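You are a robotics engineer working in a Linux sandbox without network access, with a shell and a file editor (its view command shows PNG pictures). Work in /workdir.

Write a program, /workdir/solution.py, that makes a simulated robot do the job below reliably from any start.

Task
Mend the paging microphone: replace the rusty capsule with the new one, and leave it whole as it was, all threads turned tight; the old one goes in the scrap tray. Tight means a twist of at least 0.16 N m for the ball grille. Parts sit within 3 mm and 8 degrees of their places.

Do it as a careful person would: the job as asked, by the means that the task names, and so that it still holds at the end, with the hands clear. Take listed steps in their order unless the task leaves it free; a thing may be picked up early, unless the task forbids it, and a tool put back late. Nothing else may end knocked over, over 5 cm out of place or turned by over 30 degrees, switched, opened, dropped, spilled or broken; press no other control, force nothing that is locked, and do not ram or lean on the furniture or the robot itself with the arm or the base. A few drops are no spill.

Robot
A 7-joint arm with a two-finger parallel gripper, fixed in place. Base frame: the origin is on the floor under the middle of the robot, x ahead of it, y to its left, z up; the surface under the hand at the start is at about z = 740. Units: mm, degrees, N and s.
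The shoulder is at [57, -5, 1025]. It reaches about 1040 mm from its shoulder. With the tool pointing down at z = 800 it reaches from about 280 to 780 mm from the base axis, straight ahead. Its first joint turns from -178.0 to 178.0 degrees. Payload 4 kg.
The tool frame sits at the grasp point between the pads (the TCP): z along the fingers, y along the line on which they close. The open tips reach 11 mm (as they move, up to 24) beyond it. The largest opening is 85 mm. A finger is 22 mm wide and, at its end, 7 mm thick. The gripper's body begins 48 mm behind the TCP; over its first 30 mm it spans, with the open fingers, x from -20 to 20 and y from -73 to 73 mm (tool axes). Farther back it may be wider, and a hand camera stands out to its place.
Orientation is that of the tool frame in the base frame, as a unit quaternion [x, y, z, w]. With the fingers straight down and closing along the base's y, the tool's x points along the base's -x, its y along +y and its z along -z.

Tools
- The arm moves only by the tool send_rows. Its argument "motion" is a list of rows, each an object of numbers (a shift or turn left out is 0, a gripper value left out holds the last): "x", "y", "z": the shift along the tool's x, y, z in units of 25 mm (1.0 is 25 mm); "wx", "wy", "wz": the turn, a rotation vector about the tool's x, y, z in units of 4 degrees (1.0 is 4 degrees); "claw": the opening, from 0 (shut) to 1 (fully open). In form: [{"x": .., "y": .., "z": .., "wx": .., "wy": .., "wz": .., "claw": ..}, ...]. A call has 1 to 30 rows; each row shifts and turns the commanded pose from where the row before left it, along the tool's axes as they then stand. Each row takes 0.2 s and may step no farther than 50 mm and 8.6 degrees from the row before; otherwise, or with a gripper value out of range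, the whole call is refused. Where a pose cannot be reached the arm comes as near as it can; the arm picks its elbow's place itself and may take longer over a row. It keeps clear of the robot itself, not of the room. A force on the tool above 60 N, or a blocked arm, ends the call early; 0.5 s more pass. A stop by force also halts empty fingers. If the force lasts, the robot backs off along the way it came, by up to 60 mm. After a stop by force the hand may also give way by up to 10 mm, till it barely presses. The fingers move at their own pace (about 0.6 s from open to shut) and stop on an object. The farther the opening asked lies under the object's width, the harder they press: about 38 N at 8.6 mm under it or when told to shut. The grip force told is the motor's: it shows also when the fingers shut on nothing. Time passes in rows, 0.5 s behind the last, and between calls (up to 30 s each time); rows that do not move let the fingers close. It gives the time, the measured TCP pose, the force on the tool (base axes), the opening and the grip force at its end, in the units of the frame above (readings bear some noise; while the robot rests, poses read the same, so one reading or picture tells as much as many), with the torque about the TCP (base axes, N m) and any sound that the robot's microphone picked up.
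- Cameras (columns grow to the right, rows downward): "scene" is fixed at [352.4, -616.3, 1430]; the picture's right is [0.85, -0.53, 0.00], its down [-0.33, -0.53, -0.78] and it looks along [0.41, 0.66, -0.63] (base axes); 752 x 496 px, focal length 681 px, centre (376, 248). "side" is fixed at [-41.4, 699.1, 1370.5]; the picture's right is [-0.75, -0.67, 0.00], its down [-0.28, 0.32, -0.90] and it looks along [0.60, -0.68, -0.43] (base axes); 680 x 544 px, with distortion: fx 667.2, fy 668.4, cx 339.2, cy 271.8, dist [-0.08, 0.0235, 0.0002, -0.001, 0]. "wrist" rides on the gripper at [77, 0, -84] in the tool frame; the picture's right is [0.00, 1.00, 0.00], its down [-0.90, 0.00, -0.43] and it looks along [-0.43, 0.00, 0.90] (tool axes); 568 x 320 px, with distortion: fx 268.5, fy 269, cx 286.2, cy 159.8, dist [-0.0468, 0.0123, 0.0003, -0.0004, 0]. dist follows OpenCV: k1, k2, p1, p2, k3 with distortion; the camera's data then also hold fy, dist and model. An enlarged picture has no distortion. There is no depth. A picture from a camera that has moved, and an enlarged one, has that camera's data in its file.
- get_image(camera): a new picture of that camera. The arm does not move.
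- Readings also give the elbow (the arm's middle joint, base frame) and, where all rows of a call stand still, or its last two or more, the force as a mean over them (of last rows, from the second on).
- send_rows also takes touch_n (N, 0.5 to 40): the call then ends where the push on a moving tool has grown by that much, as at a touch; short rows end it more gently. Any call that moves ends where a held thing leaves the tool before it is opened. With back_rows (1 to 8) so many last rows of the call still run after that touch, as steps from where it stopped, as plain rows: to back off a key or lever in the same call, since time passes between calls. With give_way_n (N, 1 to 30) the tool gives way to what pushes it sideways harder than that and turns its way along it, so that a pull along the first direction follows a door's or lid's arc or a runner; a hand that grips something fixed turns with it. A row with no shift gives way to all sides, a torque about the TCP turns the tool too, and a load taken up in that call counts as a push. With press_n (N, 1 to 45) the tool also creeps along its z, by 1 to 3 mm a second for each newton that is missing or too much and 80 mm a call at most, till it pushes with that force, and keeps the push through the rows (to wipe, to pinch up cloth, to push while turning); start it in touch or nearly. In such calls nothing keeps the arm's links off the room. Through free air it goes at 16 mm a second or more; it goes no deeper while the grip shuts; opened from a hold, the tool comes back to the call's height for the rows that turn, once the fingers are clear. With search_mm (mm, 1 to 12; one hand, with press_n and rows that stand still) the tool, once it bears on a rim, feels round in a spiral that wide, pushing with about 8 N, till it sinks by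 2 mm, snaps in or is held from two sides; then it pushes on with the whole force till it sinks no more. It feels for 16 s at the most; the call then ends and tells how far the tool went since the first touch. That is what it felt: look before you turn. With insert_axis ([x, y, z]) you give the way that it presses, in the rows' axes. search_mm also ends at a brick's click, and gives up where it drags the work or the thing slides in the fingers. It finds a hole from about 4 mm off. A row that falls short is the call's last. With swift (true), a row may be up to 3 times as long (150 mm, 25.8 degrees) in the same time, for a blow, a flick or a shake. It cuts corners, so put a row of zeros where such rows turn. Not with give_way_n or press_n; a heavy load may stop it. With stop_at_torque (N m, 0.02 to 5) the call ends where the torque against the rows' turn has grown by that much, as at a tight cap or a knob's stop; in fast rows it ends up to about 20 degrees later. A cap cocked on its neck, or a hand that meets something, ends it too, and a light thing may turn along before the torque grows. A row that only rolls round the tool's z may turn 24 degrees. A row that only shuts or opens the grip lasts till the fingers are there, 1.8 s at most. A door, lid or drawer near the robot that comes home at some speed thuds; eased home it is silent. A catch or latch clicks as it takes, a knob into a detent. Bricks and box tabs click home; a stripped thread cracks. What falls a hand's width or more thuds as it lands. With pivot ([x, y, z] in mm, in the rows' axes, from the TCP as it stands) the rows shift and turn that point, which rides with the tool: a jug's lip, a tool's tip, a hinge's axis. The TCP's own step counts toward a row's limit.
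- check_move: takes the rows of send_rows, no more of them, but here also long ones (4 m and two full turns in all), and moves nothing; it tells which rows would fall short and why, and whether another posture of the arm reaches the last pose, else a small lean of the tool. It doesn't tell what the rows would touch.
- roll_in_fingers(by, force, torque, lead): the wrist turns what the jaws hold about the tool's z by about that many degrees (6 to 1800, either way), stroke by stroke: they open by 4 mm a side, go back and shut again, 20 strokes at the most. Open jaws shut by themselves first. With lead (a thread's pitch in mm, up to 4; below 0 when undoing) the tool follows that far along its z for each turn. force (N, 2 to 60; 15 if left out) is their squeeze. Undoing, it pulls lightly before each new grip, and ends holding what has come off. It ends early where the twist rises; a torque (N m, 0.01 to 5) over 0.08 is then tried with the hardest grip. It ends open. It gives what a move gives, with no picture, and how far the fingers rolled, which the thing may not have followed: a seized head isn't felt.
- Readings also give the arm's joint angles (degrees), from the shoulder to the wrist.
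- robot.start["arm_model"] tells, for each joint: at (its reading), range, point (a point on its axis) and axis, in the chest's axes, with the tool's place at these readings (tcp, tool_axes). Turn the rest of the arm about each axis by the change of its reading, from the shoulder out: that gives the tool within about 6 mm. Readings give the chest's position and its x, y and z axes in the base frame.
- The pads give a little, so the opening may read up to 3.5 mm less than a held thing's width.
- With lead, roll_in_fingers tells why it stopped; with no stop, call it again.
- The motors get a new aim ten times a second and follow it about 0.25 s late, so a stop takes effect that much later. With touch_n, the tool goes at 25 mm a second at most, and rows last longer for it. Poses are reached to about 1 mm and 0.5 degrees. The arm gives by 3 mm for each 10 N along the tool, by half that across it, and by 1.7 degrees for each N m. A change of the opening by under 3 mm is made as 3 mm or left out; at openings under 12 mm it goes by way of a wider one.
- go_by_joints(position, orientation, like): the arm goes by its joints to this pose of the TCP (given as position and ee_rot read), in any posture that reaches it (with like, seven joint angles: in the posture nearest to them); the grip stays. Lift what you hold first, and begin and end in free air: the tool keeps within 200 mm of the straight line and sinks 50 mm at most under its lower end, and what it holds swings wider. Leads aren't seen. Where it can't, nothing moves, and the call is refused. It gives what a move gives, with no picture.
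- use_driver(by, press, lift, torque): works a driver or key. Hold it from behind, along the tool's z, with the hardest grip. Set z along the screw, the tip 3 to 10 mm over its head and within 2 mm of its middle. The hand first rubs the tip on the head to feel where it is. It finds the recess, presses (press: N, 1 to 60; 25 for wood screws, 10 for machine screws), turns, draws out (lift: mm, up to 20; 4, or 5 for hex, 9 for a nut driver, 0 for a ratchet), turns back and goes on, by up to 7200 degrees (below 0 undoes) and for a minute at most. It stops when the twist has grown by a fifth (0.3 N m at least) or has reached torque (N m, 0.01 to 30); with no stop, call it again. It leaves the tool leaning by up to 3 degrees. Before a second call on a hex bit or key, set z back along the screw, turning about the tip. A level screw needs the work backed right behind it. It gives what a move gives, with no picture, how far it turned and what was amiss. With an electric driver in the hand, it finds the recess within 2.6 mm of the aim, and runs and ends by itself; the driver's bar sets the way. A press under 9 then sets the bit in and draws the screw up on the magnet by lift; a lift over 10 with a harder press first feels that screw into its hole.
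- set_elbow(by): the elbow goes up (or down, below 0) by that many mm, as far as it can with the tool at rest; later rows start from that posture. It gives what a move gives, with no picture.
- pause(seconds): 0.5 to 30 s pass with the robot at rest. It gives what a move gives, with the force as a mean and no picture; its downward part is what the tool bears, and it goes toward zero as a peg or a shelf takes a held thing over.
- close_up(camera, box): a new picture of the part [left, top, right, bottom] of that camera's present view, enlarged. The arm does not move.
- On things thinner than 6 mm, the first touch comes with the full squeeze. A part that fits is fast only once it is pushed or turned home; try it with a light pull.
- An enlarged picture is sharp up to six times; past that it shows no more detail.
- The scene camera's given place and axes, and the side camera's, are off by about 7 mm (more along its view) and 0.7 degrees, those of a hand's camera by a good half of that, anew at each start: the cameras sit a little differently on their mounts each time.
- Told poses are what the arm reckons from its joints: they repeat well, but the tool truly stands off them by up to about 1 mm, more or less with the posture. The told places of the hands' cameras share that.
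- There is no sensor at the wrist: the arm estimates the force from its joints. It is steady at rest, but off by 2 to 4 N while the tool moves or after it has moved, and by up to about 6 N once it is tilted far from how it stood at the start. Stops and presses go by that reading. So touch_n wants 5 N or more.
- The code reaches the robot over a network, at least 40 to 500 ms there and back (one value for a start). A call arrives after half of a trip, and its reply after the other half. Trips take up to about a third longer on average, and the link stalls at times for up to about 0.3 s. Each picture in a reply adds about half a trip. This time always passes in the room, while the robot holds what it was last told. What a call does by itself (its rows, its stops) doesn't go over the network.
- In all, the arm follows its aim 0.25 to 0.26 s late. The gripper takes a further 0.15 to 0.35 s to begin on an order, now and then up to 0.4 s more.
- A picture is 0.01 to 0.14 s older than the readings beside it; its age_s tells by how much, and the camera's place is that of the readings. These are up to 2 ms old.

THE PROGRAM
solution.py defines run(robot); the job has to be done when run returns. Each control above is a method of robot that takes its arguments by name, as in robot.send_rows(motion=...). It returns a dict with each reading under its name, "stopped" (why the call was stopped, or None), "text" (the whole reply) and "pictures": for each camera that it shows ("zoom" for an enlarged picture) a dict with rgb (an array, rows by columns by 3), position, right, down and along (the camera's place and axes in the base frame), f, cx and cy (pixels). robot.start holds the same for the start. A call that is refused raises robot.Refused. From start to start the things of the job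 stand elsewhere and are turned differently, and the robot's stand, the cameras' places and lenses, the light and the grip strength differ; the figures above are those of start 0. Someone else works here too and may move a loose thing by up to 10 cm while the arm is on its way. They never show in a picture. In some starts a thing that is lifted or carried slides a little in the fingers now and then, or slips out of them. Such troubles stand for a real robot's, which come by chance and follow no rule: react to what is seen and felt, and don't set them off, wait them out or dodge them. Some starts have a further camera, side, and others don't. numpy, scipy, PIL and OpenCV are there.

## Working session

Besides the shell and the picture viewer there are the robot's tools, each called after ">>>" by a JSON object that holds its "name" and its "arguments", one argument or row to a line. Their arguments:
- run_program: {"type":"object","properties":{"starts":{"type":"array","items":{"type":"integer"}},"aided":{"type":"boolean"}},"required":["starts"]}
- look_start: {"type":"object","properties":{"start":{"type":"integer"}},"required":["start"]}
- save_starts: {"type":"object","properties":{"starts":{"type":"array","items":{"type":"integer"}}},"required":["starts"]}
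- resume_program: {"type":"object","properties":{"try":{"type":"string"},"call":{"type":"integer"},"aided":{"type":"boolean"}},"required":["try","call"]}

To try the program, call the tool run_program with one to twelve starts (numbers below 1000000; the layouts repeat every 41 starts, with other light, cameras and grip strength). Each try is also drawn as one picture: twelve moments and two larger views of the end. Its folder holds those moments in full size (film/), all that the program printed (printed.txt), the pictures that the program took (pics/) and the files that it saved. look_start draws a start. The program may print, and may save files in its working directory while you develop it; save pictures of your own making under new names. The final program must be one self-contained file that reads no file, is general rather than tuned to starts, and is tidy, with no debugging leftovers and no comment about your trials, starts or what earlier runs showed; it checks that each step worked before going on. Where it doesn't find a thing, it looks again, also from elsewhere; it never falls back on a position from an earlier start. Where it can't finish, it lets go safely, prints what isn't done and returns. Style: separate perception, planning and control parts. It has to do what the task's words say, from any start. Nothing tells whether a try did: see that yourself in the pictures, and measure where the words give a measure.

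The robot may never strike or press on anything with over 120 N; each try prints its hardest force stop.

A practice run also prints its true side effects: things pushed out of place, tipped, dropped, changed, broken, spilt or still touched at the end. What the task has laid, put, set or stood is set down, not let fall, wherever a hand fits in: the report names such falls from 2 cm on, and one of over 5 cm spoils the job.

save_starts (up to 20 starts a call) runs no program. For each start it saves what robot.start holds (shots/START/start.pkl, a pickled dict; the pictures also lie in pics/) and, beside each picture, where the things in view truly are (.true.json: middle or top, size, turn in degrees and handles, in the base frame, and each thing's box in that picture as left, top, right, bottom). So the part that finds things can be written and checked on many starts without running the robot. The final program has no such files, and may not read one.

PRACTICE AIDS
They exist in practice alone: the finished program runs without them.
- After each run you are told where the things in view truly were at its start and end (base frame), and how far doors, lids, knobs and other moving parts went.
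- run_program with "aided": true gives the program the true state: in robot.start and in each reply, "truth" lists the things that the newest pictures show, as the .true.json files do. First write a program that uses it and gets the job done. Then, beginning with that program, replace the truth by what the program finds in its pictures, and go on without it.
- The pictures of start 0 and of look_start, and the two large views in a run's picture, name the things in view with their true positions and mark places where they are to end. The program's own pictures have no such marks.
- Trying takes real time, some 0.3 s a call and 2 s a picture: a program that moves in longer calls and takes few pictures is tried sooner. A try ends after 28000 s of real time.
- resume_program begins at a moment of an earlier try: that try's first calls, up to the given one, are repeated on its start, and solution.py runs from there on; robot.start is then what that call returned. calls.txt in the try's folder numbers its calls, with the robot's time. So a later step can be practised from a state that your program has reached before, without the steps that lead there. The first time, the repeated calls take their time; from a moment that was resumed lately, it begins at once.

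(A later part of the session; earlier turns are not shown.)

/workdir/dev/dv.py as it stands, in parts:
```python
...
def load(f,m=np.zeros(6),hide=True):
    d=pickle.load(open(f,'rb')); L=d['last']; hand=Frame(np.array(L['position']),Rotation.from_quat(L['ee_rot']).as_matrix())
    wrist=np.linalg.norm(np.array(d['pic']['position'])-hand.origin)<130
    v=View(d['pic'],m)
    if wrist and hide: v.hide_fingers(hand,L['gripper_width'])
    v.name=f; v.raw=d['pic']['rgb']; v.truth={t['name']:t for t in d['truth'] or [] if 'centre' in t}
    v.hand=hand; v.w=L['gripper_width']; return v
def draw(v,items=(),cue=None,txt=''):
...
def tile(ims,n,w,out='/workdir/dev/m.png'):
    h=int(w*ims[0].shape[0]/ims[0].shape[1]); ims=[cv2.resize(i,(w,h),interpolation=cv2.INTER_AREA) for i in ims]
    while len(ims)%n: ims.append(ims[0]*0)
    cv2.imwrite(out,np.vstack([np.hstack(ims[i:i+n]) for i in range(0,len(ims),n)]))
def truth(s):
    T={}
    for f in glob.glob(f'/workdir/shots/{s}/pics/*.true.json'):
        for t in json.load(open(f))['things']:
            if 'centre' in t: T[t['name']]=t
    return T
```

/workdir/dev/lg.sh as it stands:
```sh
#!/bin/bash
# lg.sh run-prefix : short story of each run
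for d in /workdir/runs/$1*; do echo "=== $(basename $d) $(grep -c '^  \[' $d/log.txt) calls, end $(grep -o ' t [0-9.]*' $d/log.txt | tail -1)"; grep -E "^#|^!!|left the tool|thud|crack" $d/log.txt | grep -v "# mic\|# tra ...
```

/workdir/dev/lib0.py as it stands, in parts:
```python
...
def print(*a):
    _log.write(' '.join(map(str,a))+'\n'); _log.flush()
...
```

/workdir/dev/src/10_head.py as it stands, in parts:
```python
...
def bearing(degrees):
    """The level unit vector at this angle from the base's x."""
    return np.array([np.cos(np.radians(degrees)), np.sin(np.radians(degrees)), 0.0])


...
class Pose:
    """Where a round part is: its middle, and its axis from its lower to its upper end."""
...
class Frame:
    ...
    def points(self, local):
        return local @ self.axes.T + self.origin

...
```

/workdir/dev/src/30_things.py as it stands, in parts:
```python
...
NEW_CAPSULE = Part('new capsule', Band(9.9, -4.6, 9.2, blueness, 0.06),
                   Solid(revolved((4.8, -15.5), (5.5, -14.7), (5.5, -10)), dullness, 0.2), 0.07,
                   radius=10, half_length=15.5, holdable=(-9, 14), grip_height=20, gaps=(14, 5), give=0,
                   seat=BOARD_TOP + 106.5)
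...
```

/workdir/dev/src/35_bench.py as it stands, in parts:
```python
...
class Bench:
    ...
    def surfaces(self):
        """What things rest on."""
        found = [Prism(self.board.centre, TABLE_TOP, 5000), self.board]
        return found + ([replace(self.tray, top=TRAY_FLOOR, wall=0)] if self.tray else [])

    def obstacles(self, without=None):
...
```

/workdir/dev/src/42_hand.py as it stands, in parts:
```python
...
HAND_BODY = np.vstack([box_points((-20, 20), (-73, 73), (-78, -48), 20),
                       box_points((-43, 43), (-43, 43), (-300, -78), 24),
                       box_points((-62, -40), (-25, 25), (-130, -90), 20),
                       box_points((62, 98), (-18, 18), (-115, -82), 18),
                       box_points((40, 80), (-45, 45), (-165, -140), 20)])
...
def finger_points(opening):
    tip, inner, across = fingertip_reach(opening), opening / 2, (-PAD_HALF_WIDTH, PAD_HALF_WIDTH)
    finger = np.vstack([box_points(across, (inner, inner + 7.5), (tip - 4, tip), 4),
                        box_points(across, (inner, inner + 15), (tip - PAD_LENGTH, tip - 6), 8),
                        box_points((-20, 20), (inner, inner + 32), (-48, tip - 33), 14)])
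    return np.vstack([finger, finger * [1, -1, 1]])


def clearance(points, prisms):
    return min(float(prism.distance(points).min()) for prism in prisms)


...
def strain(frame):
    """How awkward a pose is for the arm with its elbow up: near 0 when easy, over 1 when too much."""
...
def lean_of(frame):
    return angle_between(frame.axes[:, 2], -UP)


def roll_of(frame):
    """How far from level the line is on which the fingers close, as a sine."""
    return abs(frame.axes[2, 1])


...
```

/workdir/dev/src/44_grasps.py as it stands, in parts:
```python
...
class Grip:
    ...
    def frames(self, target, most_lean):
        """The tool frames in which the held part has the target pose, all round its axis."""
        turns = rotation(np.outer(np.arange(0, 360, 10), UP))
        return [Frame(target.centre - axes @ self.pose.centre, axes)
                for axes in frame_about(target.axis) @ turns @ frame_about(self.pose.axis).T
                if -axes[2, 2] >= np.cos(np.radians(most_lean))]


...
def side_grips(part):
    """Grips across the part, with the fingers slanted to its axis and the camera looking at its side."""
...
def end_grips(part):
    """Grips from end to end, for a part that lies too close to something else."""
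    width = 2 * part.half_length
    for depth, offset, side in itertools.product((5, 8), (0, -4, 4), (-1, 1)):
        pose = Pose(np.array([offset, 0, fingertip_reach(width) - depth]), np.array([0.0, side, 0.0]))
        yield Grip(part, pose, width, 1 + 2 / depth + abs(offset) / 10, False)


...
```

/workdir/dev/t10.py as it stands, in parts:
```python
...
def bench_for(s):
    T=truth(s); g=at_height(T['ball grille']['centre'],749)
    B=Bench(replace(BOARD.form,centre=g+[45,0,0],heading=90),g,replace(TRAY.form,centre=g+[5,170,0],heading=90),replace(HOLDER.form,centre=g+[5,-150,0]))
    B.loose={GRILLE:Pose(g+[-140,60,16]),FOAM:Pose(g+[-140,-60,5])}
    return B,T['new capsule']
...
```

```bash
cd /workdir; dev/lg.sh 016
```

```text
=== 016_start42 187 calls, end  t 312.7
# neck ball grille [586.2 -69.4 863.8] tilt0 h0 err[1.2 0.6 0.8] ttilt0
## STEP take_off ['rusty capsule', 'foam liner', 'ball grille'] [] t 38.4
# foamcheck True [585. -70. 861.]
# inhand ball grille [0. 0. 4.] [-0. -0. -1.] slide [1.1 1. 0.7] tilt 0 0
# lower 0.5
# neck foam liner [585.7 -69.3 860.1] tilt0 h-37 err[ 0.7 0.7 -0.9] ttilt0
## STEP take_off ['rusty capsule', 'foam liner'] [] t 144.1
# inhand foam liner [ 0. 0. 14.5] [-0. -0. -1.] slide [-0.4 0.1 0.1] tilt 0 0
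# lower -2.3
# neck None None
## STEP take_off ['rusty capsule'] [] t 173.7
# inhand rusty capsule [ 0. 0. 20.] [-0. -0. -1.] slide [-0.8 0.3 1.5] tilt 0 0
# lower 1.1
# neck None None
## STEP scrap [] ['pop'] t 208.4
# traycheck True [590. 99. 768.]
# neck None None
## STEP fit_capsule [] ['pop'] t 222.2
# examine new capsule [588.4 18. 759. ] -> [585.4 17.1 758.8] tilt90 h42 err[ 0.4 0.1 -0.2] ttilt90
!! MISHAP in fit_capsule the new capsule cannot be taken where it lies
# neck None None
## STEP fit_capsule [] ['pop'] t 245.3
# examine new capsule [585.4 17.1 758.8] -> [585.3 17.2 759.1] tilt90 h41 err[0.3 0.2 0.1] ttilt90
!! MISHAP in fit_capsule the new capsule cannot be taken where it lies
# neck None None
## STEP fit_capsule [] ['pop'] t 269.4
# examine new capsule [585.3 17.2 759.1] -> [585.3 17.2 758.4] tilt91 h42 err[ 0.3 0.2 -0.6] ttilt90
!! MISHAP in fit_capsule the new capsule cannot be taken where it lies
# neck None None
## STEP fit_capsule [] ['pop'] t 292.9
# examine new capsule [585.3 17.2 758.4] -> [585.2 17.3 758.5] tilt90 h42 err[ 0.2 0.3 -0.5] ttilt90
!! MISHAP in fit_capsule the new capsule cannot be taken where it lies
# mic [585.9 -69.2 749. ] [585. -70. 797.] -90.0
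# mic [585.7 -69.3 749. ] [585. -70. 797.] -90.0
=== 016_start45 293 calls, end  t 482.8
# neck ball grille [ 684.8 -219.1 864.1] tilt0 h0 err[-0.2 0.9 1.1] ttilt0
## STEP take_off ['rusty capsule', 'foam liner', 'ball grille'] [] t 35.4
# foamcheck True [ 685. -220. 860.]
# inhand ball grille [0. 0. 4.] [-0. -0. -1.] slide [-0.4 0.5 1.7] tilt 0 0
# lower 0.8
# neck foam liner [ 684.2 -219. 860.5] tilt0 h-4 err[-0.8 1. 0.5] ttilt0
## STEP take_off ['rusty capsule', 'foam liner'] [] t 137.8
# inhand foam liner [ 0. 0. 14.5] [-0. -0. -1.] slide [-0.2 0.3 -0.5] tilt 0 0
# lower -0.5
# neck None None
## STEP take_off ['rusty capsule'] [] t 164.5
# inhand rusty capsule [ 0. 0. 20.] [-0. -0. -1.] slide [ 0.4 0.6 -0.2] tilt 0 0
# lower -0.2
# neck None None
## STEP scrap [] ['pop'] t 195.6
# traycheck True [690. -49. 768.]
# neck None None
## STEP fit_capsule [] ['pop'] t 207.7
# examine new capsule [ 691.9 -291.2 759. ] -> [ 689.5 -290.5 759.8] tilt90 h-5 err[-0.5 0.5 0.8] ttilt90
# plan 8 sl90E le0 tw-70 ro0.00 op45 c7.3 strain0.53
# inhand new capsule [-4.3 0. 14.8] [ 0. -1. 0.] slide [-0.6 0.2 0.6] tilt 90 90
# lower 0.6
# neck None None
## STEP fit_capsule [] ['pop'] t 248.6
# examine new capsule [ 532.9 -338.4 750. ] -> [ 533. -338.7 749.7] tilt89 h74 err[ 0. 0.3 -0.3] ttilt90
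# plan 12 sl60 le29 tw-72 ro0.00 op34 c2.6 strain0.17
# inhand new capsule [ 4.2 -0. 23.5] [-0.87 0. -0.5 ] slide [-0.6 -0.1 -0.5] tilt 0 1
# lower -0.1
# neck new capsule [ 684.1 -219.1 856.1] tilt1 h-39 err[-0.9 0.9 0.1] ttilt0
## STEP press_capsule ['new capsule'] ['pop'] t 293.3
# lower -0.2
# neck new capsule [ 684.1 -219.2 854.6] tilt0 h-43 err[-0.9 0.8 -0.4] ttilt0
## STEP fit_foam ['new capsule'] ['pop', 'snap'] t 310.9
# examine foam liner [ 547.5 -278.3 754.5] -> [ 547.9 -277.9 754.6] tilt0 h0 err[-0.1 1.1 0.6] ttilt0
# plan 12 sl0 le0 tw-40 ro0.00 op43 c0.6 strain0.00
# inhand foam liner [-0.6 -0. 14.5] [-0. -0. -1.] slide [ 0.8 0.4 -0. ] tilt 0 0
 [226] n14 {'touch_n': 6} t 338.7 p [684.2, -219.5, 885.7] tw39 le0 F [0.4, -1.7, -1.1] Tz 0.19 w 26.0 8.2 ST 10: the held thing left the tool; the com
# lower 0.7
# neck foam liner [ 683.6 -219.4 860. ] tilt1 h-17 err[-0.4 0.6 0. ] ttilt0
## STEP fit_grille ['new capsule', 'foam liner'] ['pop', 'snap'] t 348.2
# examine ball grille [ 546.8 -158.3 765. ] -> [ 545.4 -158.1 764.5] tilt0 h0 err[-0.6 0.9 0.5] ttilt0
# plan 12 sl0 le0 tw-42 ro0.00 op85 c0.5 strain0.02
# inhand ball grille [ 0.1 -0. 3.9] [-0. -0. -1.] slide [0.1 0.4 1.5] tilt 0 1
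# lower 7.9
# twist 0.57
# neck ball grille [ 684.3 -219. 864.2] tilt0 h0 err[0.3 0. 1.2] ttilt0
# traycheck True [690. -49. 768.]
# mic [ 684.6 -219.   749. ] [ 685. -220.  797.] -90.0
# mic [ 684.  -219.2  749. ] [ 684. -219.  797.] -91.0
=== 016_start53 290 calls, end  t 464.2
# neck ball grille [ 634.6 -120.3 863.9] tilt0 h0 err[-0.4 -0.3 0.9] ttilt0
## STEP take_off ['rusty capsule', 'foam liner', 'ball grille'] [] t 34.6
# foamcheck True [ 635. -120. 860.]
# inhand ball grille [0. 0. 4.] [-0. -0. -1.] slide [0.3 0.3 1.1] tilt 0 1
# lower 0.6
# neck foam liner [ 634.3 -120.2 860.6] tilt0 h97 err[-0.7 -0.2 0.6] ttilt0
## STEP take_off ['rusty capsule', 'foam liner'] [] t 136.4
# inhand foam liner [ 0. 0. 14.5] [-0. -0. -1.] slide [ 1.4 -0. -0.3] tilt 0 0
# lower -1.7
# neck None None
## STEP take_off ['rusty capsule'] [] t 163.5
# inhand rusty capsule [ 0. 0. 20.] [-0. -0. -1.] slide [ 0.9 -0.1 0.5] tilt 0 0
# lower 0.5
# neck None None
## STEP scrap [] ['pop'] t 194.3
# traycheck True [641. 50. 768.]
# neck None None
## STEP fit_capsule [] ['pop'] t 206.7
# examine new capsule [ 644. -309.9 759. ] -> [ 649.1 -305.3 759.3] tilt90 h-148 err[-0.9 -0.3 0.3] ttilt90
# plan 12 sl50 le41 tw58 ro0.17 op34 c4.0 strain0.09
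# inhand new capsule [ 0.5 -0. 27.9] [-0.77 0. -0.64] slide [0.3 0.1 1.3] tilt 0 0
# lower 1.4
# neck new capsule [ 634.4 -120.2 855.7] tilt0 h17 err[-0.6 -0.2 -0.3] ttilt0
## STEP press_capsule ['new capsule'] ['pop'] t 251.1
# lower 0.2
# neck new capsule [ 634.5 -120.4 854.9] tilt0 h-67 err[-0.5 -0.4 -0.1] ttilt0
## STEP fit_foam ['new capsule'] ['pop', 'snap'] t 268.9
# examine foam liner [ 497.1 -177. 754.5] -> [ 497.8 -177.5 755.1] tilt0 h0 err[-0.2 -0.5 1.1] ttilt0
# plan 12 sl0 le0 tw-38 ro0.00 op43 c0.4 strain0.05
# inhand foam liner [ 0.3 0. 14.9] [-0. -0. -1.] slide [-0.6 0.3 1.4] tilt 0 0
# lower -0.7
# neck foam liner [ 634.5 -120.6 860.4] tilt0 h117 err[-0.5 -0.6 0.4] ttilt0
## STEP fit_grille ['new capsule', 'foam liner'] ['pop', 'snap'] t 306.1
# examine ball grille [497.9 -57. 765. ] -> [496.8 -57.6 764.6] tilt0 h0 err[-0.2 -0.6 0.6] ttilt0
# plan 12 sl0 le0 tw18 ro0.00 op85 c0.3 strain0.13
!! MISHAP in look_again the ball grille has been moved
# neck foam liner [ 634.4 -120.8 860.1] tilt0 h112 err[-0.6 -0.8 0.1] ttilt0
## STEP fit_grille ['new capsule', 'foam liner'] ['pop', 'snap'] t 327.5
# examine ball grille [496.8 -57.6 764.6] -> None
# examine ball grille [464.1 16.5 775. ] -> [461.4 20.7 764.5] tilt0 h0 err[-0.6 -0.3 0.5] ttilt0
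# plan 12 sl0 le0 tw-3 ro0.00 op85 c0.5 strain0.35
# inhand ball grille [-0.2 0. 3.8] [-0. -0. -1.] slide [0.1 0.2 0.3] tilt 0 0
# lower 2.7
# twist 0.28
# twist 0.33
# neck ball grille [ 634. -120.4 863.9] tilt0 h0 err[-1. -0.4 0.9] ttilt0
# traycheck True [640. 50. 768.]
# mic [ 634.6 -119.8  749. ] [ 635. -120.  797.] -90.0
# mic [ 633.9 -120.5  749. ] [ 635. -120.  797.] -90.0
=== 016_start67 290 calls, end  t 594.0
# neck ball grille [ 585.3 -120.5 864.1] tilt0 h0 err[ 0.3 -0.5 1.1] ttilt0
## STEP take_off ['rusty capsule', 'foam liner', 'ball grille'] [] t 41.3
# foamcheck True [ 585. -120. 860.]
# inhand ball grille [0. 0. 4.] [-0. -0. -1.] slide [ 0. -0.1 2. ] tilt 0 0
# lower 1.1
# neck foam liner [ 584.9 -120.8 860.5] tilt0 h0 err[-0.1 -0.8 0.5] ttilt0
## STEP take_off ['rusty capsule', 'foam liner'] [] t 158.0
# inhand foam liner [ 0. 0. 14.5] [-0. -0. -1.] slide [-1.3 0. -0.8] tilt 0 0
# lower -0.1
# neck None None
## STEP take_off ['rusty capsule'] [] t 193.2
# inhand rusty capsule [ 0. 0. 20.] [-0. -0. -1.] slide [-0.2 0.4 0.3] tilt 0 0
# lower 0.2
# neck None None
## STEP scrap [] ['pop'] t 231.2
# traycheck True [590. 50. 768.]
# neck None None
## STEP fit_capsule [] ['pop'] t 248.7
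# examine new capsule [ 493. -125.9 759. ] -> [ 494.5 -124.2 752. ] tilt65 h17 err[-0.5 -0.2 -0. ] ttilt64
# plan 12 sl75 le14 tw-144 ro0.16 op34 c4.4 strain0.85
# inhand new capsule [ 9.9 0. 23.3] [-0.97 0. -0.26] slide [-0.1 0.5 -1. ] tilt 0 2
# lower 0.6
# neck new capsule [ 584.9 -120.5 855.8] tilt0 h32 err[-0.1 -0.5 -0.2] ttilt0
## STEP press_capsule ['new capsule'] ['pop'] t 310.5
# lower 0.3
# neck new capsule [ 584.9 -120.7 854.7] tilt0 h21 err[-0.1 -0.7 -0.3] ttilt0
## STEP fit_foam ['new capsule'] ['pop', 'snap'] t 333.5
# examine foam liner [ 448.6 -238.5 754.5] -> [ 448. -238.5 754.2] tilt0 h0 err[ 0. -0.5 0.2] ttilt0
# plan 12 sl0 le0 tw32 ro0.00 op43 c0.4 strain0.09
# inhand foam liner [-0.5 -0. 14.3] [-0. -0. -1.] slide [ 0.4 -0.4 -0.7] tilt 0 0
# lower -1.3
# neck foam liner [ 585.1 -121.2 860.4] tilt0 h63 err[ 0.1 -0.2 0.4] ttilt0
## STEP fit_grille ['new capsule', 'foam liner'] ['pop', 'snap'] t 381.2
# examine ball grille [447.3 1.5 765. ] -> [447.5 1.3 764.1] tilt0 h0 err[ 0.5 -0.7 0.1] ttilt0
# plan 12 sl0 le0 tw-0 ro0.00 op85 c0.7 strain0.53
!! MISHAP in look_again the ball grille has been moved
# neck foam liner [ 585.2 -121.3 860.4] tilt0 h38 err[ 0.2 -0.3 0.4] ttilt0
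## STEP fit_grille ['new capsule', 'foam liner'] ['pop', 'snap'] t 410.7
# examine ball grille [447.5 1.3 764.1] -> [450.1 54.3 765.4] tilt0 h0 err[ 0.1 -0.7 1.4] ttilt0
# plan 12 sl0 le0 tw-8 ro0.00 op85 c0.6 strain0.43
# inhand ball grille [-0. -0. 3.8] [-0. -0. -1.] slide [-0.6 0.1 0.4] tilt 0 7
# lower 34.7
# twist 0.02
# twist 0.96
# neck ball grille [ 585.1 -121. 864.3] tilt0 h0 err[ 0.1 -1. 1.3] ttilt0
# traycheck True [590. 50. 768.]
# mic [ 584.9 -120.1  749. ] [ 585. -120.  797.] -90.0
# mic [ 584.4 -121.2  749. ] [ 585. -120.  797.] -91.0
```

View /workdir/runs/016_start45/film.png

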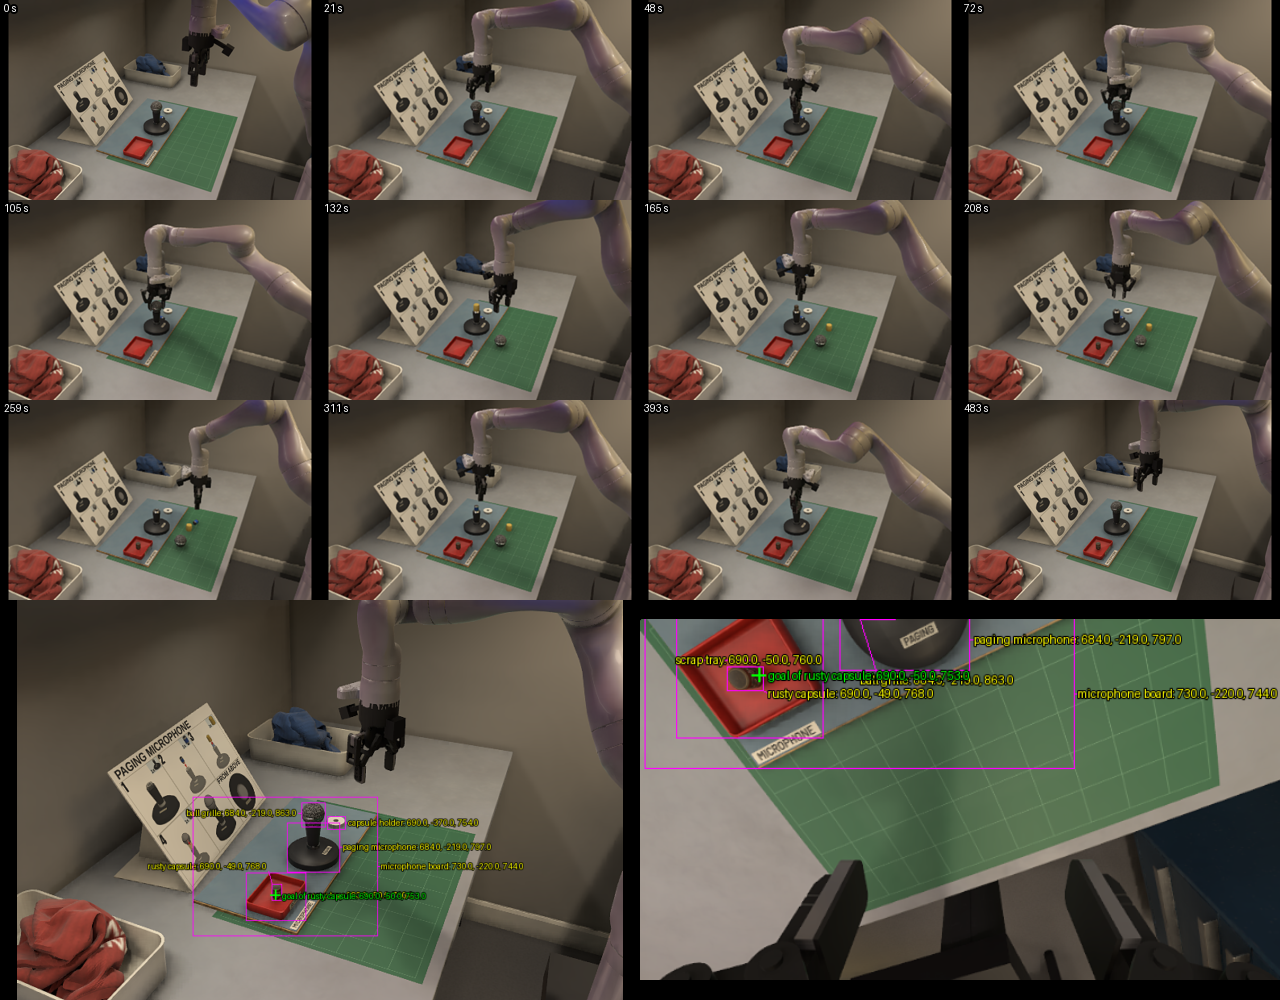

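```bash
cd /workdir; f(){ sed 's/ q \[[^]]*\]//; s/  */ /g' | grep -v "pic\|# mic" | cut -c1-200; }; grep -A12 -B9 "left the tool" runs/016_start45/log.txt | f; echo; grep -A44 -B14 "tilt 0 7" runs/016_start67/log.txt | f; echo; grep -B7 -A3 "# twist" runs/016_start53/log.txt | f; cat runs/016_start67/printed.txt; ls runs/016_start67 | grep -v pkl
```

```text
 [219] n5 t 331.5 p [547.4, -277.9, 938.2] tw-40 le0 F [0.1, -0.5, -1.4] Tz -0.09 w 24.1 3.5 
 [220] n13 t 334.6 p [668.1, -214.1, 937.8] tw39 le5 F [-1.0, -1.9, -1.5] Tz 0.03 w 24.1 3.5 
 [222] check_move every row is in reach
 [223] n1 t 335.7 p [684.3, -218.8, 939.3] tw39 le0 F [0.3, -0.8, 0.4] Tz 0.0 w 24.1 3.4 
 [224] n1 t 336.4 p [684.6, -218.7, 914.5] tw39 le0 F [-0.3, -1.4, -0.1] Tz 0.02 w 24.1 2.6 
# inhand foam liner [-0.6 -0. 14.5] [-0. -0. -1.] slide [ 0.8 0.4 -0. ] tilt 0 0
 [226] n14 {'touch_n': 6} t 338.7 p [684.2, -219.5, 885.7] tw39 le0 F [0.4, -1.7, -1.1] Tz 0.19 w 26.0 8.2 ST 10: the held thing left the tool; the com
 [227] n5 {'touch_n': 6} t 340.3 p [684.3, -219.7, 875.7] tw39 le0 F [-0.8, -1.4, 2.9] Tz 0.13 w 26.8 8.8 
# lower 0.7
 [228] n1 claw38.8 t 341.4 p [684.5, -218.4, 874.0] tw39 le0 F [-0.6, -0.94, 0.76] Tz 0.07 w 38.4 0.2 
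 [229] n2 t 342.4 p [684.1, -219.2, 918.6] tw39 le0 F [-0.8, -0.8, -0.4] Tz 0.06 w 38.4 0.1 
 [230] n1 t 343.1 p [683.6, -219.0, 938.2] tw39 le0 F [-1.0, -0.6, -1.7] Tz -0.06 w 38.4 0.0 
 [231] n3 t 344.3 p [669.2, -213.8, 939.0] tw55 le5 F [-0.9, -1.8, -1.2] Tz 0.0 w 38.4 0.1 
 [234] n15 t 348.2 p [669.1, -213.4, 938.9] tw-55 le5 F [-1.7, -0.7, -0.5] Tz 0.01 w 38.4 0.1 

 [233] n3 t 426.2 p [450.0, 54.4, 814.0] tw-8 le0 F [-0.1, -0.5, 0.6] Tz 0.3 w 85.2 0.0 
# again ball grille [451.2 54.5 765.4] tilt0 h0 err[ 1.2 -0.5 1.4] ttilt0 d [1.1 0.1 0. ]
 [235] n9 {'touch_n': 8} t 429.4 p [451.2, 54.1, 768.9] tw-8 le0 F [0.2, 1.4, 1.9] Tz 0.08 w 85.2 0.0 
 [236] n1 claw0.0 t 431.8 p [451.2, 54.1, 769.2] tw-8 le0 F [0.14, 1.17, 1.85] Tz 0.07 w 50.0 33.8 
 [237] n5 t 433.7 p [451.5, 54.0, 814.7] tw-8 le0 F [0.8, -0.3, -0.8] Tz 0.0 w 50.0 34.3 
 [238] check_move every row is in reach
 [239] n5 t 435.9 p [450.5, 54.3, 938.8] tw-8 le0 F [0.0, 0.6, -1.3] Tz -0.1 w 50.0 34.3 
 [240] n19 t 440.6 p [584.4, -121.1, 938.6] tw150 le0 F [-0.2, 0.8, -1.3] Tz 0.07 w 49.6 33.1 
 [242] check_move every row is in reach
 [243] n1 t 442.5 p [584.5, -120.7, 918.2] tw150 le0 F [-0.6, -0.6, 0.5] Tz 0.06 w 49.6 32.8 
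# inhand ball grille [-0. -0. 3.8] [-0. -0. -1.] slide [-0.6 0.1 0.4] tilt 0 7
 [245] n17 {'touch_n': 6} t 445.5 p [585.3, -120.4, 902.9] tw150 le0 F [-0.4, 0.7, 2.6] Tz 0.18 w 49.6 32.8 ST 8: touch; the commanded pose now lies on 
 [246] n12 {'touch_n': 6} t 447.0 p [585.4, -120.4, 902.5] tw150 le0 F [-0.1, 0.0, 1.4] Tz 0.15 w 49.6 32.8 ST 3: touch; the commanded pose now lies on 
# lower 34.7
 [247] n3 {'press_n': 6, 'insert_axis': [-0.0, 0.0, 1.0], 'search_mm': 4} t 452.6 p [586.5, -119.7, 875.2] tw150 le0 F [-0.34, 0.53, 3.42] Tz 0.01 w 49.6 32.9 ST 3: it sank and bears again, or is held
 [248] n14 {'press_n': 5, 'stop_at_torque': 0.35} t 464.6 p [584.7, -118.3, 871.5] tw-150 le1 F [-4.6, 2.3, 4.3] Tz 0.05 w 49.6 32.7 
 [249] n1 claw66.0 t 466.7 p [585.1, -118.5, 871.6] tw-150 le0 F [0.45, -0.46, 0.1] Tz 0.06 w 66.4 0.1 
 [250] n14 t 471.9 p [586.5, -121.1, 870.1] tw150 le1 F [-0.4, 0.2, 1.2] Tz 0.03 w 66.4 0.0 
 [251] n1 t 472.9 p [584.4, -119.4, 869.1] tw150 le0 F [0.9, 0.0, 0.4] Tz 0.1 w 66.4 0.1 
 [252] n1 claw0.0 t 474.9 p [584.5, -119.7, 869.3] tw150 le0 F [-0.37, -1.09, 1.35] Tz 0.08 w 50.0 34.8 
 [253] n20 {'stop_at_torque': 0.3} t 481.2 p [584.3, -120.4, 868.1] tw-151 le0 F [-3.0, -1.6, 3.8] Tz 0.06 w 50.0 34.3 
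 [254] n1 claw66.0 t 483.1 p [584.3, -120.3, 868.1] tw-151 le0 F [0.55, -0.95, -0.47] Tz 0.04 w 66.0 0.1 
 [255] n14 t 488.3 p [585.3, -119.3, 866.8] tw150 le0 F [1.1, -0.3, -0.6] Tz -0.03 w 66.0 0.1 
 [256] n1 t 489.3 p [585.2, -120.6, 869.0] tw150 le0 F [1.4, -0.7, 0.2] Tz -0.07 w 66.0 0.1 
 [257] n1 claw0.0 t 491.4 p [585.3, -120.3, 869.2] tw150 le0 F [1.27, -0.41, 0.31] Tz -0.05 w 50.0 34.9 
 [258] n30 {'stop_at_torque': 0.3} t 502.7 p [585.4, -120.3, 868.9] tw30 le0 F [0.9, 0.1, 0.0] Tz 0.07 w 50.0 35.0 
 [259] n30 {'stop_at_torque': 0.3} t 509.9 p [585.4, -120.4, 868.6] tw-90 le0 F [-0.4, 1.0, 0.0] Tz -0.03 w 50.0 34.5 
 [260] n15 {'stop_at_torque': 0.3} t 513.3 p [585.4, -120.3, 868.5] tw-115 le0 F [0.8, -0.7, 0.7] Tz 0.26 w 50.0 35.3 ST 7: the torque grew by the amount asked; t
 [261] n2 t 514.5 p [585.4, -120.4, 868.5] tw-119 le0 F [-0.1, 0.2, -0.8] Tz 0.32 w 50.0 34.6 
 [262] n1 claw66.0 t 516.0 p [585.4, -120.4, 868.5] tw-119 le0 F [-0.05, 0.03, -0.68] Tz 0.3 w 66.0 0.1 
# twist 0.02
 [263] n1 claw66.0 t 517.0 p [585.4, -120.4, 868.5] tw-119 le0 F [-0.08, -0.13, -0.67] Tz 0.3 w 66.0 0.1 
 [264] n12 t 522.2 p [585.3, -120.5, 868.7] tw150 le0 F [0.7, 0.0, 0.4] Tz 0.06 w 66.0 0.0 
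 [265] n1 t 523.3 p [585.1, -120.7, 868.5] tw150 le0 F [1.4, -0.2, 0.3] Tz 0.06 w 66.0 0.0 
 [266] n1 claw0.0 t 525.2 p [585.5, -120.4, 868.9] tw150 le0 F [1.29, -0.11, -0.18] Tz 0.05 w 50.0 34.2 
 [267] n30 {'stop_at_torque': 0.3} t 534.1 p [585.3, -120.4, 868.6] tw30 le0 F [1.0, -0.6, -0.6] Tz 0.03 w 50.0 35.4 
 [268] n30 {'stop_at_torque': 0.3} t 542.9 p [585.4, -120.2, 868.2] tw-90 le0 F [0.7, 0.4, 0.4] Tz 0.09 w 50.0 34.4 
 [269] n15 {'stop_at_torque': 0.3} t 547.9 p [585.4, -120.3, 868.0] tw-150 le0 F [-0.9, 0.6, 0.6] Tz -0.08 w 50.0 34.7 
 [270] n1 claw66.0 t 550.1 p [584.9, -120.0, 868.6] tw-150 le0 F [0.11, -0.64, -1.4] Tz 0.05 w 66.0 0.1 
 [271] n14 t 555.8 p [584.7, -120.1, 868.1] tw150 le0 F [0.6, 0.0, 0.3] Tz 0.18 w 66.0 0.2 
 [272] n1 t 556.9 p [584.3, -120.1, 870.5] tw150 le0 F [-0.2, -0.7, 0.3] Tz 0.1 w 66.0 0.0 
 [273] n1 claw0.0 t 558.8 p [584.7, -119.8, 870.6] tw150 le0 F [-0.03, -0.16, 0.57] Tz 0.06 w 50.0 34.3 
 [274] n30 {'stop_at_torque': 0.3} t 566.5 p [585.5, -120.2, 870.3] tw30 le0 F [2.6, 0.8, -0.8] Tz 0.1 w 50.0 34.6 
 [275] n30 {'stop_at_torque': 0.3} t 572.6 p [584.5, -120.4, 870.1] tw-62 le0 F [0.3, -0.1, -0.3] Tz -0.08 w 50.4 34.6 ST 25: the torque grew by the amount asked; 
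 [276] n2 t 573.8 p [584.4, -120.1, 870.1] tw-64 le0 F [1.1, -0.7, -0.1] Tz 0.88 w 50.4 35.0 
 [277] n1 claw66.0 t 575.3 p [585.4, -120.6, 870.0] tw-66 le0 F [0.29, -0.46, 0.43] Tz -0.08 w 66.4 0.2 
# twist 0.96
 [278] n1 claw78.4 t 576.7 p [585.4, -120.6, 870.1] tw-66 le0 F [0.17, -0.81, 0.44] Tz -0.09 w 78.4 0.2 
 [279] n2 t 578.0 p [585.2, -120.8, 916.3] tw-66 le0 F [0.4, -0.9, 0.3] Tz -0.21 w 78.4 0.1 
 [280] n1 t 579.1 p [584.7, -120.4, 938.0] tw-66 le0 F [0.7, 0.4, -0.2] Tz -0.09 w 78.4 0.0 
 [281] n2 t 580.3 p [584.9, -120.7, 938.8] tw-55 le0 F [0.4, 0.6, 0.0] Tz -0.07 w 78.4 0.1 
 [284] n15 t 585.3 p [584.8, -120.8, 938.1] tw55 le0 F [1.2, 0.0, 0.5] Tz 0.09 w 78.4 0.1 

 [264] n14 t 421.7 p [633.3, -120.6, 868.9] tw150 le0 F [-0.7, -1.7, -0.1] Tz 0.06 w 66.0 0.0 
 [265] n1 t 422.5 p [633.7, -120.2, 870.6] tw150 le0 F [-0.1, 0.3, 0.3] Tz 0.06 w 66.0 0.1 
 [266] n1 claw0.0 t 424.1 p [634.2, -119.9, 871.1] tw150 le0 F [-0.33, 0.62, 0.5] Tz 0.02 w 51.7 44.8 
 [267] n30 {'stop_at_torque': 0.3} t 430.7 p [634.2, -119.9, 870.8] tw30 le0 F [-0.9, 0.3, 0.3] Tz 0.12 w 51.7 45.2 
 [268] n30 {'stop_at_torque': 0.3} t 435.4 p [634.1, -119.8, 870.6] tw-33 le0 F [-1.3, -1.0, 1.4] Tz -0.11 w 51.3 44.5 ST 17: the torque grew by the amount asked; 
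 [269] n2 t 436.4 p [634.0, -119.7, 870.6] tw-36 le0 F [-2.1, -1.3, 1.1] Tz 0.32 w 50.7 42.6 
 [270] n1 claw66.0 t 437.3 p [634.1, -119.7, 870.6] tw-36 le0 F [-2.04, -1.27, 0.96] Tz 0.04 w 66.3 0.1 
# twist 0.28
 [271] n1 claw66.0 t 438.1 p [634.1, -119.7, 870.7] tw-36 le0 F [-2.05, -1.36, 1.12] Tz 0.05 w 66.3 0.1 
 [272] n9 t 441.9 p [634.5, -119.9, 871.0] tw151 le0 F [0.0, -1.1, 0.2] Tz 0.01 w 66.3 0.0 
 [273] n1 t 442.6 p [633.5, -120.3, 868.3] tw150 le0 F [-1.0, -1.4, -0.6] Tz -0.01 w 66.3 0.0 
 [274] n1 claw0.0 t 444.4 p [634.4, -120.3, 868.7] tw150 le0 F [0.39, -0.98, -1.06] Tz -0.03 w 51.7 44.6 
 [275] n30 {'stop_at_torque': 0.3} t 445.3 p [633.5, -119.6, 868.6] tw149 le0 F [-1.6, 1.3, 0.3] Tz -0.21 w 51.3 43.8 ST 2: the torque grew by the amount asked; t
 [276] n2 t 446.2 p [633.8, -119.8, 868.6] tw146 le0 F [-0.7, 0.6, -0.2] Tz 0.29 w 51.3 43.3 
 [277] n1 claw66.0 t 447.4 p [633.9, -119.9, 868.7] tw146 le0 F [-0.26, -0.39, 0.41] Tz -0.04 w 65.6 0.0 
# twist 0.33
 [278] n1 claw77.6 t 448.6 p [633.9, -119.9, 868.7] tw146 le0 F [-0.04, -0.89, 0.83] Tz -0.03 w 77.5 0.0 
 [279] n2 t 449.6 p [634.1, -119.8, 914.2] tw146 le0 F [-1.1, -0.6, -0.1] Tz 0.02 w 77.5 0.1 
 [280] n1 t 450.4 p [634.3, -120.3, 938.1] tw146 le0 F [0.8, -1.3, -0.4] Tz 0.05 w 77.5 0.1 
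Mishap: the ball grille has been moved
The microphone is mended.
calls.txt
film
film.png
log.txt
pics
printed.txt
solution.py
```

```bash
cd /workdir; cat dev/t10.py; python3 - <<'EOF'
exec(open('dev/dv.py').read())
for s in (1,4,12,26): 
    t=truth(s)['new capsule']; print(s,t)
import pickle,glob
for r in ('016_start42','016_start45','016_start53','016_start67'):
    for f in sorted(glob.glob(f'runs/{r}/p*.pkl')):
        T=[t for t in pickle.load(open(f,'rb'))['truth'] or [] if t['name']=='new capsule']
        if T: print(r,T[0]); break
EOF
grep "# cal" runs/016*/log.txt
```

```text
exec(open('/workdir/dev/dv.py').read())
import time
def bench_for(s):
    T=truth(s); g=at_height(T['ball grille']['centre'],749)
    B=Bench(replace(BOARD.form,centre=g+[45,0,0],heading=90),g,replace(TRAY.form,centre=g+[5,170,0],heading=90),replace(HOLDER.form,centre=g+[5,-150,0]))
    B.loose={GRILLE:Pose(g+[-140,60,16]),FOAM:Pose(g+[-140,-60,5])}
    return B,T['new capsule']
def desc(B,g):
    m=plan_mounting(B,g.grip); a=g.grip.pose.axis
    return f"sl{np.degrees(np.arccos(-a[2])):.0f}{'E' if abs(a[1])>.5 else ''} le{lean_of(g.frame):.0f} ro{np.degrees(np.arcsin(abs(g.frame.axes[2,1]))):.0f} op{g.opening:.0f} c{g.cost:.1f}"+(f" M{attitude(m)[0]:.0f}/{strain(m):.1f}" if m else ' relay')
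if __name__=='__main__':
  for s in map(int,sys.argv[1:]):
    B,c=bench_for(s); out=[]; t=time.time()
    for h in ([None] if c['tilt']<20 else range(0,360,60)):
        P=Pose(np.array(c['centre']),UP if h is None else bearing(h))
        G=plan_grasps(B,NEW_CAPSULE,P,True); out.append(f"{h}:"+(desc(B,G[0]) if G else 'NONE'))
    print(s,B.microphone[:2],np.array(c['centre'])-B.microphone,round(time.time()-t,1),' | '.join(out))
1 {'name': 'new capsule', 'centre': [586.0, 16.0, 759.0], 'size': [20.0, 20.0, 31.0], 'yaw': -128.0, 'tilt': 90, 'foot_top_z': [749.0, 769.0], 'box': [346, 348, 361, 370]}
4 {'name': 'new capsule', 'centre': [690.0, -291.0, 759.0], 'size': [20.0, 20.0, 31.0], 'yaw': -96.0, 'tilt': 90, 'foot_top_z': [747.0, 771.0], 'box': [379, 270, 394, 284]}
12 {'name': 'new capsule', 'centre': [650.0, -306.0, 759.0], 'size': [20.0, 20.0, 31.0], 'yaw': 52.0, 'tilt': 90, 'foot_top_z': [749.0, 769.0], 'box': [508, 358, 526, 383]}
26 {'name': 'new capsule', 'centre': [495.0, -123.0, 752.0], 'size': [20.0, 20.0, 31.0], 'yaw': 167.0, 'tilt': 64, 'foot_top_z': [735.0, 770.0], 'box': [385, 309, 402, 324]}
016_start42 {'name': 'new capsule', 'centre': [586.0, 16.0, 759.0], 'size': [20.0, 20.0, 31.0], 'yaw': -128.0, 'tilt': 90, 'foot_top_z': [749.0, 769.0]}
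016_start45 {'name': 'new capsule', 'centre': [690.0, -291.0, 759.0], 'size': [20.0, 20.0, 31.0], 'yaw': -96.0, 'tilt': 90, 'foot_top_z': [747.0, 771.0]}
016_start53 {'name': 'new capsule', 'centre': [650.0, -306.0, 759.0], 'size': [20.0, 20.0, 31.0], 'yaw': 52.0, 'tilt': 90, 'foot_top_z': [749.0, 769.0]}
016_start67 {'name': 'new capsule', 'centre': [495.0, -123.0, 752.0], 'size': [20.0, 20.0, 31.0], 'yaw': 167.0, 'tilt': 64, 'foot_top_z': [735.0, 770.0]}
runs/016_start42/log.txt:# cal mount [ 2.17 -0.49 -9.73 -0.13  0.13  0.04] mic [585.9 -69.3 749. ] board [633.7 -67.3 749. ] tray [589.6 101.6 771. ] holder [ 591.8 -219.3  760. ] cap [588.4  18.  759. ]
runs/016_start45/log.txt:# cal mount [-2.22 -3.41  5.74 -0.02  0.04  0.04] mic [ 684.4 -219.4  749. ] board [ 732.2 -217.2  749. ] tray [689.1 -48.1 771. ] holder [ 690.3 -369.4  760. ] cap [ 691.9 -291.2  759. ]
runs/016_start53/log.txt:# cal mount [-5.43  1.14  1.8  -0.06 -0.05  0.06] mic [ 634.6 -120.3  749. ] board [ 682.5 -118.2  749. ] tray [640.6  51.  771. ] holder [ 638.5 -270.3  760. ] cap [ 644.  -309.9  759. ]
runs/016_start67/log.txt:# cal mount [-1.55 -1.19 -2.15 -0.46 -0.29 -0.12] mic [ 585.1 -120.2  749. ] board [ 633.  -117.6  749. ] tray [589.1  51.3 771. ] holder [ 590.9 -270.1  760. ] cap [ 493.  -125.9  759. ]
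```

```bash
cd /workdir; cat > dev/t12.py <<'EOF'
__name__='x'
exec(open('/workdir/dev/t10.py').read())
B,c=bench_for(1)
P=Pose(np.array([585.4,17.1,758.8]),bearing(42))
for grip in [*side_grips(NEW_CAPSULE),*end_grips(NEW_CAPSULE)]:
    fr=[f for f in grip.frames(P,52) if roll_of(f)<0.45]
    if not fr: continue
    def rm(f,op):
        fingers=f.points(np.vstack([finger_points(op),finger_points(grip.width)]))
        return [round(clearance(fingers,B.surfaces()),1),round(clearance(fingers,B.obstacles(NEW_CAPSULE)),1),round(clearance(f.points(HAND_BODY),B.surfaces()+B.obstacles(NEW_CAPSULE)),1)]
    best=max(fr,key=lambda f:min(rm(f,grip.width+5)))
    r=rm(best,grip.width+5)
    if min(r)>-2.5: print(grip.pose.centre,grip.pose.axis,r,round(strain(best),2),round(lean_of(best)))
EOF
python3 dev/t12.py | head -30; ls runs/016_start42/*examine* | head -3; python3 - <<'EOF'
exec(open('/workdir/dev/dv.py').read())
fs=sorted(glob.glob('/workdir/runs/016_start42/*examine*'))[:2]+sorted(glob.glob('/workdir/runs/016_start45/*_inhand*'))[:0]
vs=[load(f,np.array([2.17,-0.49,-9.73,-0.13,0.13,0.04])) for f in fs]
tile([draw(v) for v in vs],2,420)
EOF
```

```text
[-11.06   0.    18.23] [-0.77  0.   -0.64] [2.7, -1.0, 16.0] 2.02 41
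[-8.76  0.   20.16] [-0.77  0.   -0.64] [2.7, -1.0, 13.8] 2.05 41
[-6.46  0.   22.09] [-0.77  0.   -0.64] [2.7, -1.0, 11.5] 2.09 41
[-4.16  0.   24.02] [-0.77  0.   -0.64] [-0.5, -1.5, 18.5] 2.55 44
[-1.86  0.   25.95] [-0.77  0.   -0.64] [1.9, -1.8, 7.1] 2.17 41
[ 0.44  0.   27.87] [-0.77  0.   -0.64] [1.9, -1.7, 4.9] 2.21 41
[-11.69   0.    15.09] [-0.77  0.   -0.64] [0.7, -0.5, 17.6] 2.0 41
[-9.39  0.   17.02] [-0.77  0.   -0.64] [0.7, -1.1, 15.4] 2.03 41
[-7.09  0.   18.95] [-0.77  0.   -0.64] [0.7, -1.0, 13.2] 2.06 41
[-4.79  0.   20.88] [-0.77  0.   -0.64] [0.7, -1.7, 10.9] 2.09 41
[-2.49  0.   22.81] [-0.77  0.   -0.64] [0.7, -1.6, 8.7] 2.13 41
[-0.19  0.   24.73] [-0.77  0.   -0.64] [-0.1, -1.9, 6.5] 2.17 41
[ 2.1   0.   26.66] [-0.77  0.   -0.64] [-0.1, -1.8, 4.3] 2.22 41
[-10.21   0.    13.72] [-0.77  0.   -0.64] [-1.2, -1.0, 17.2] 2.0 41
[-7.91  0.   15.65] [-0.77  0.   -0.64] [-1.2, -1.0, 15.0] 2.03 41
[-5.61  0.   17.58] [-0.77  0.   -0.64] [-1.2, -2.0, 12.8] 2.06 41
[-3.31  0.   19.51] [-0.77  0.   -0.64] [-1.2, -1.9, 10.5] 2.1 41
[-1.02  0.   21.43] [-0.77  0.   -0.64] [-1.2, -1.8, 8.3] 2.13 41
[ 1.28  0.   23.36] [-0.77  0.   -0.64] [-1.2, -1.8, 6.1] 2.18 41
[ 3.58  0.   25.29] [-0.77  0.   -0.64] [-2.0, -1.7, 3.8] 2.22 41
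[-10.49   0.    19.17] [-0.87  0.   -0.5 ] [5.8, 0.7, 22.2] 1.4 30
[-7.89  0.   20.67] [-0.87  0.   -0.5 ] [5.8, 1.9, 20.2] 1.42 30
[-5.3   0.   22.17] [-0.87  0.   -0.5 ] [5.8, -0.1, 18.2] 1.43 30
[-2.7   0.   23.67] [-0.87  0.   -0.5 ] [2.6, -1.1, 32.7] 1.81 31
[-0.1   0.   25.17] [-0.87  0.   -0.5 ] [2.5, -1.4, 34.0] 1.82 31
[ 2.5   0.   26.67] [-0.87  0.   -0.5 ] [2.5, -1.4, 35.3] 1.83 31
[-11.01   0.    16.57] [-0.87  0.   -0.5 ] [0.8, 1.1, 27.5] 1.79 31
[-8.41  0.   18.07] [-0.87  0.   -0.5 ] [3.8, 0.1, 20.6] 1.41 30
[-5.81  0.   19.57] [-0.87  0.   -0.5 ] [3.8, 0.6, 18.5] 1.42 30
[-3.21  0.   21.07] [-0.87  0.   -0.5 ] [3.8, -1.0, 16.5] 1.44 30
runs/016_start42/p131examine.pkl
runs/016_start42/p135examine.pkl
runs/016_start42/p147examine.pklException ignored on flushing sys.stdout:
BrokenPipeError: [Errno 32] Broken pipe
```

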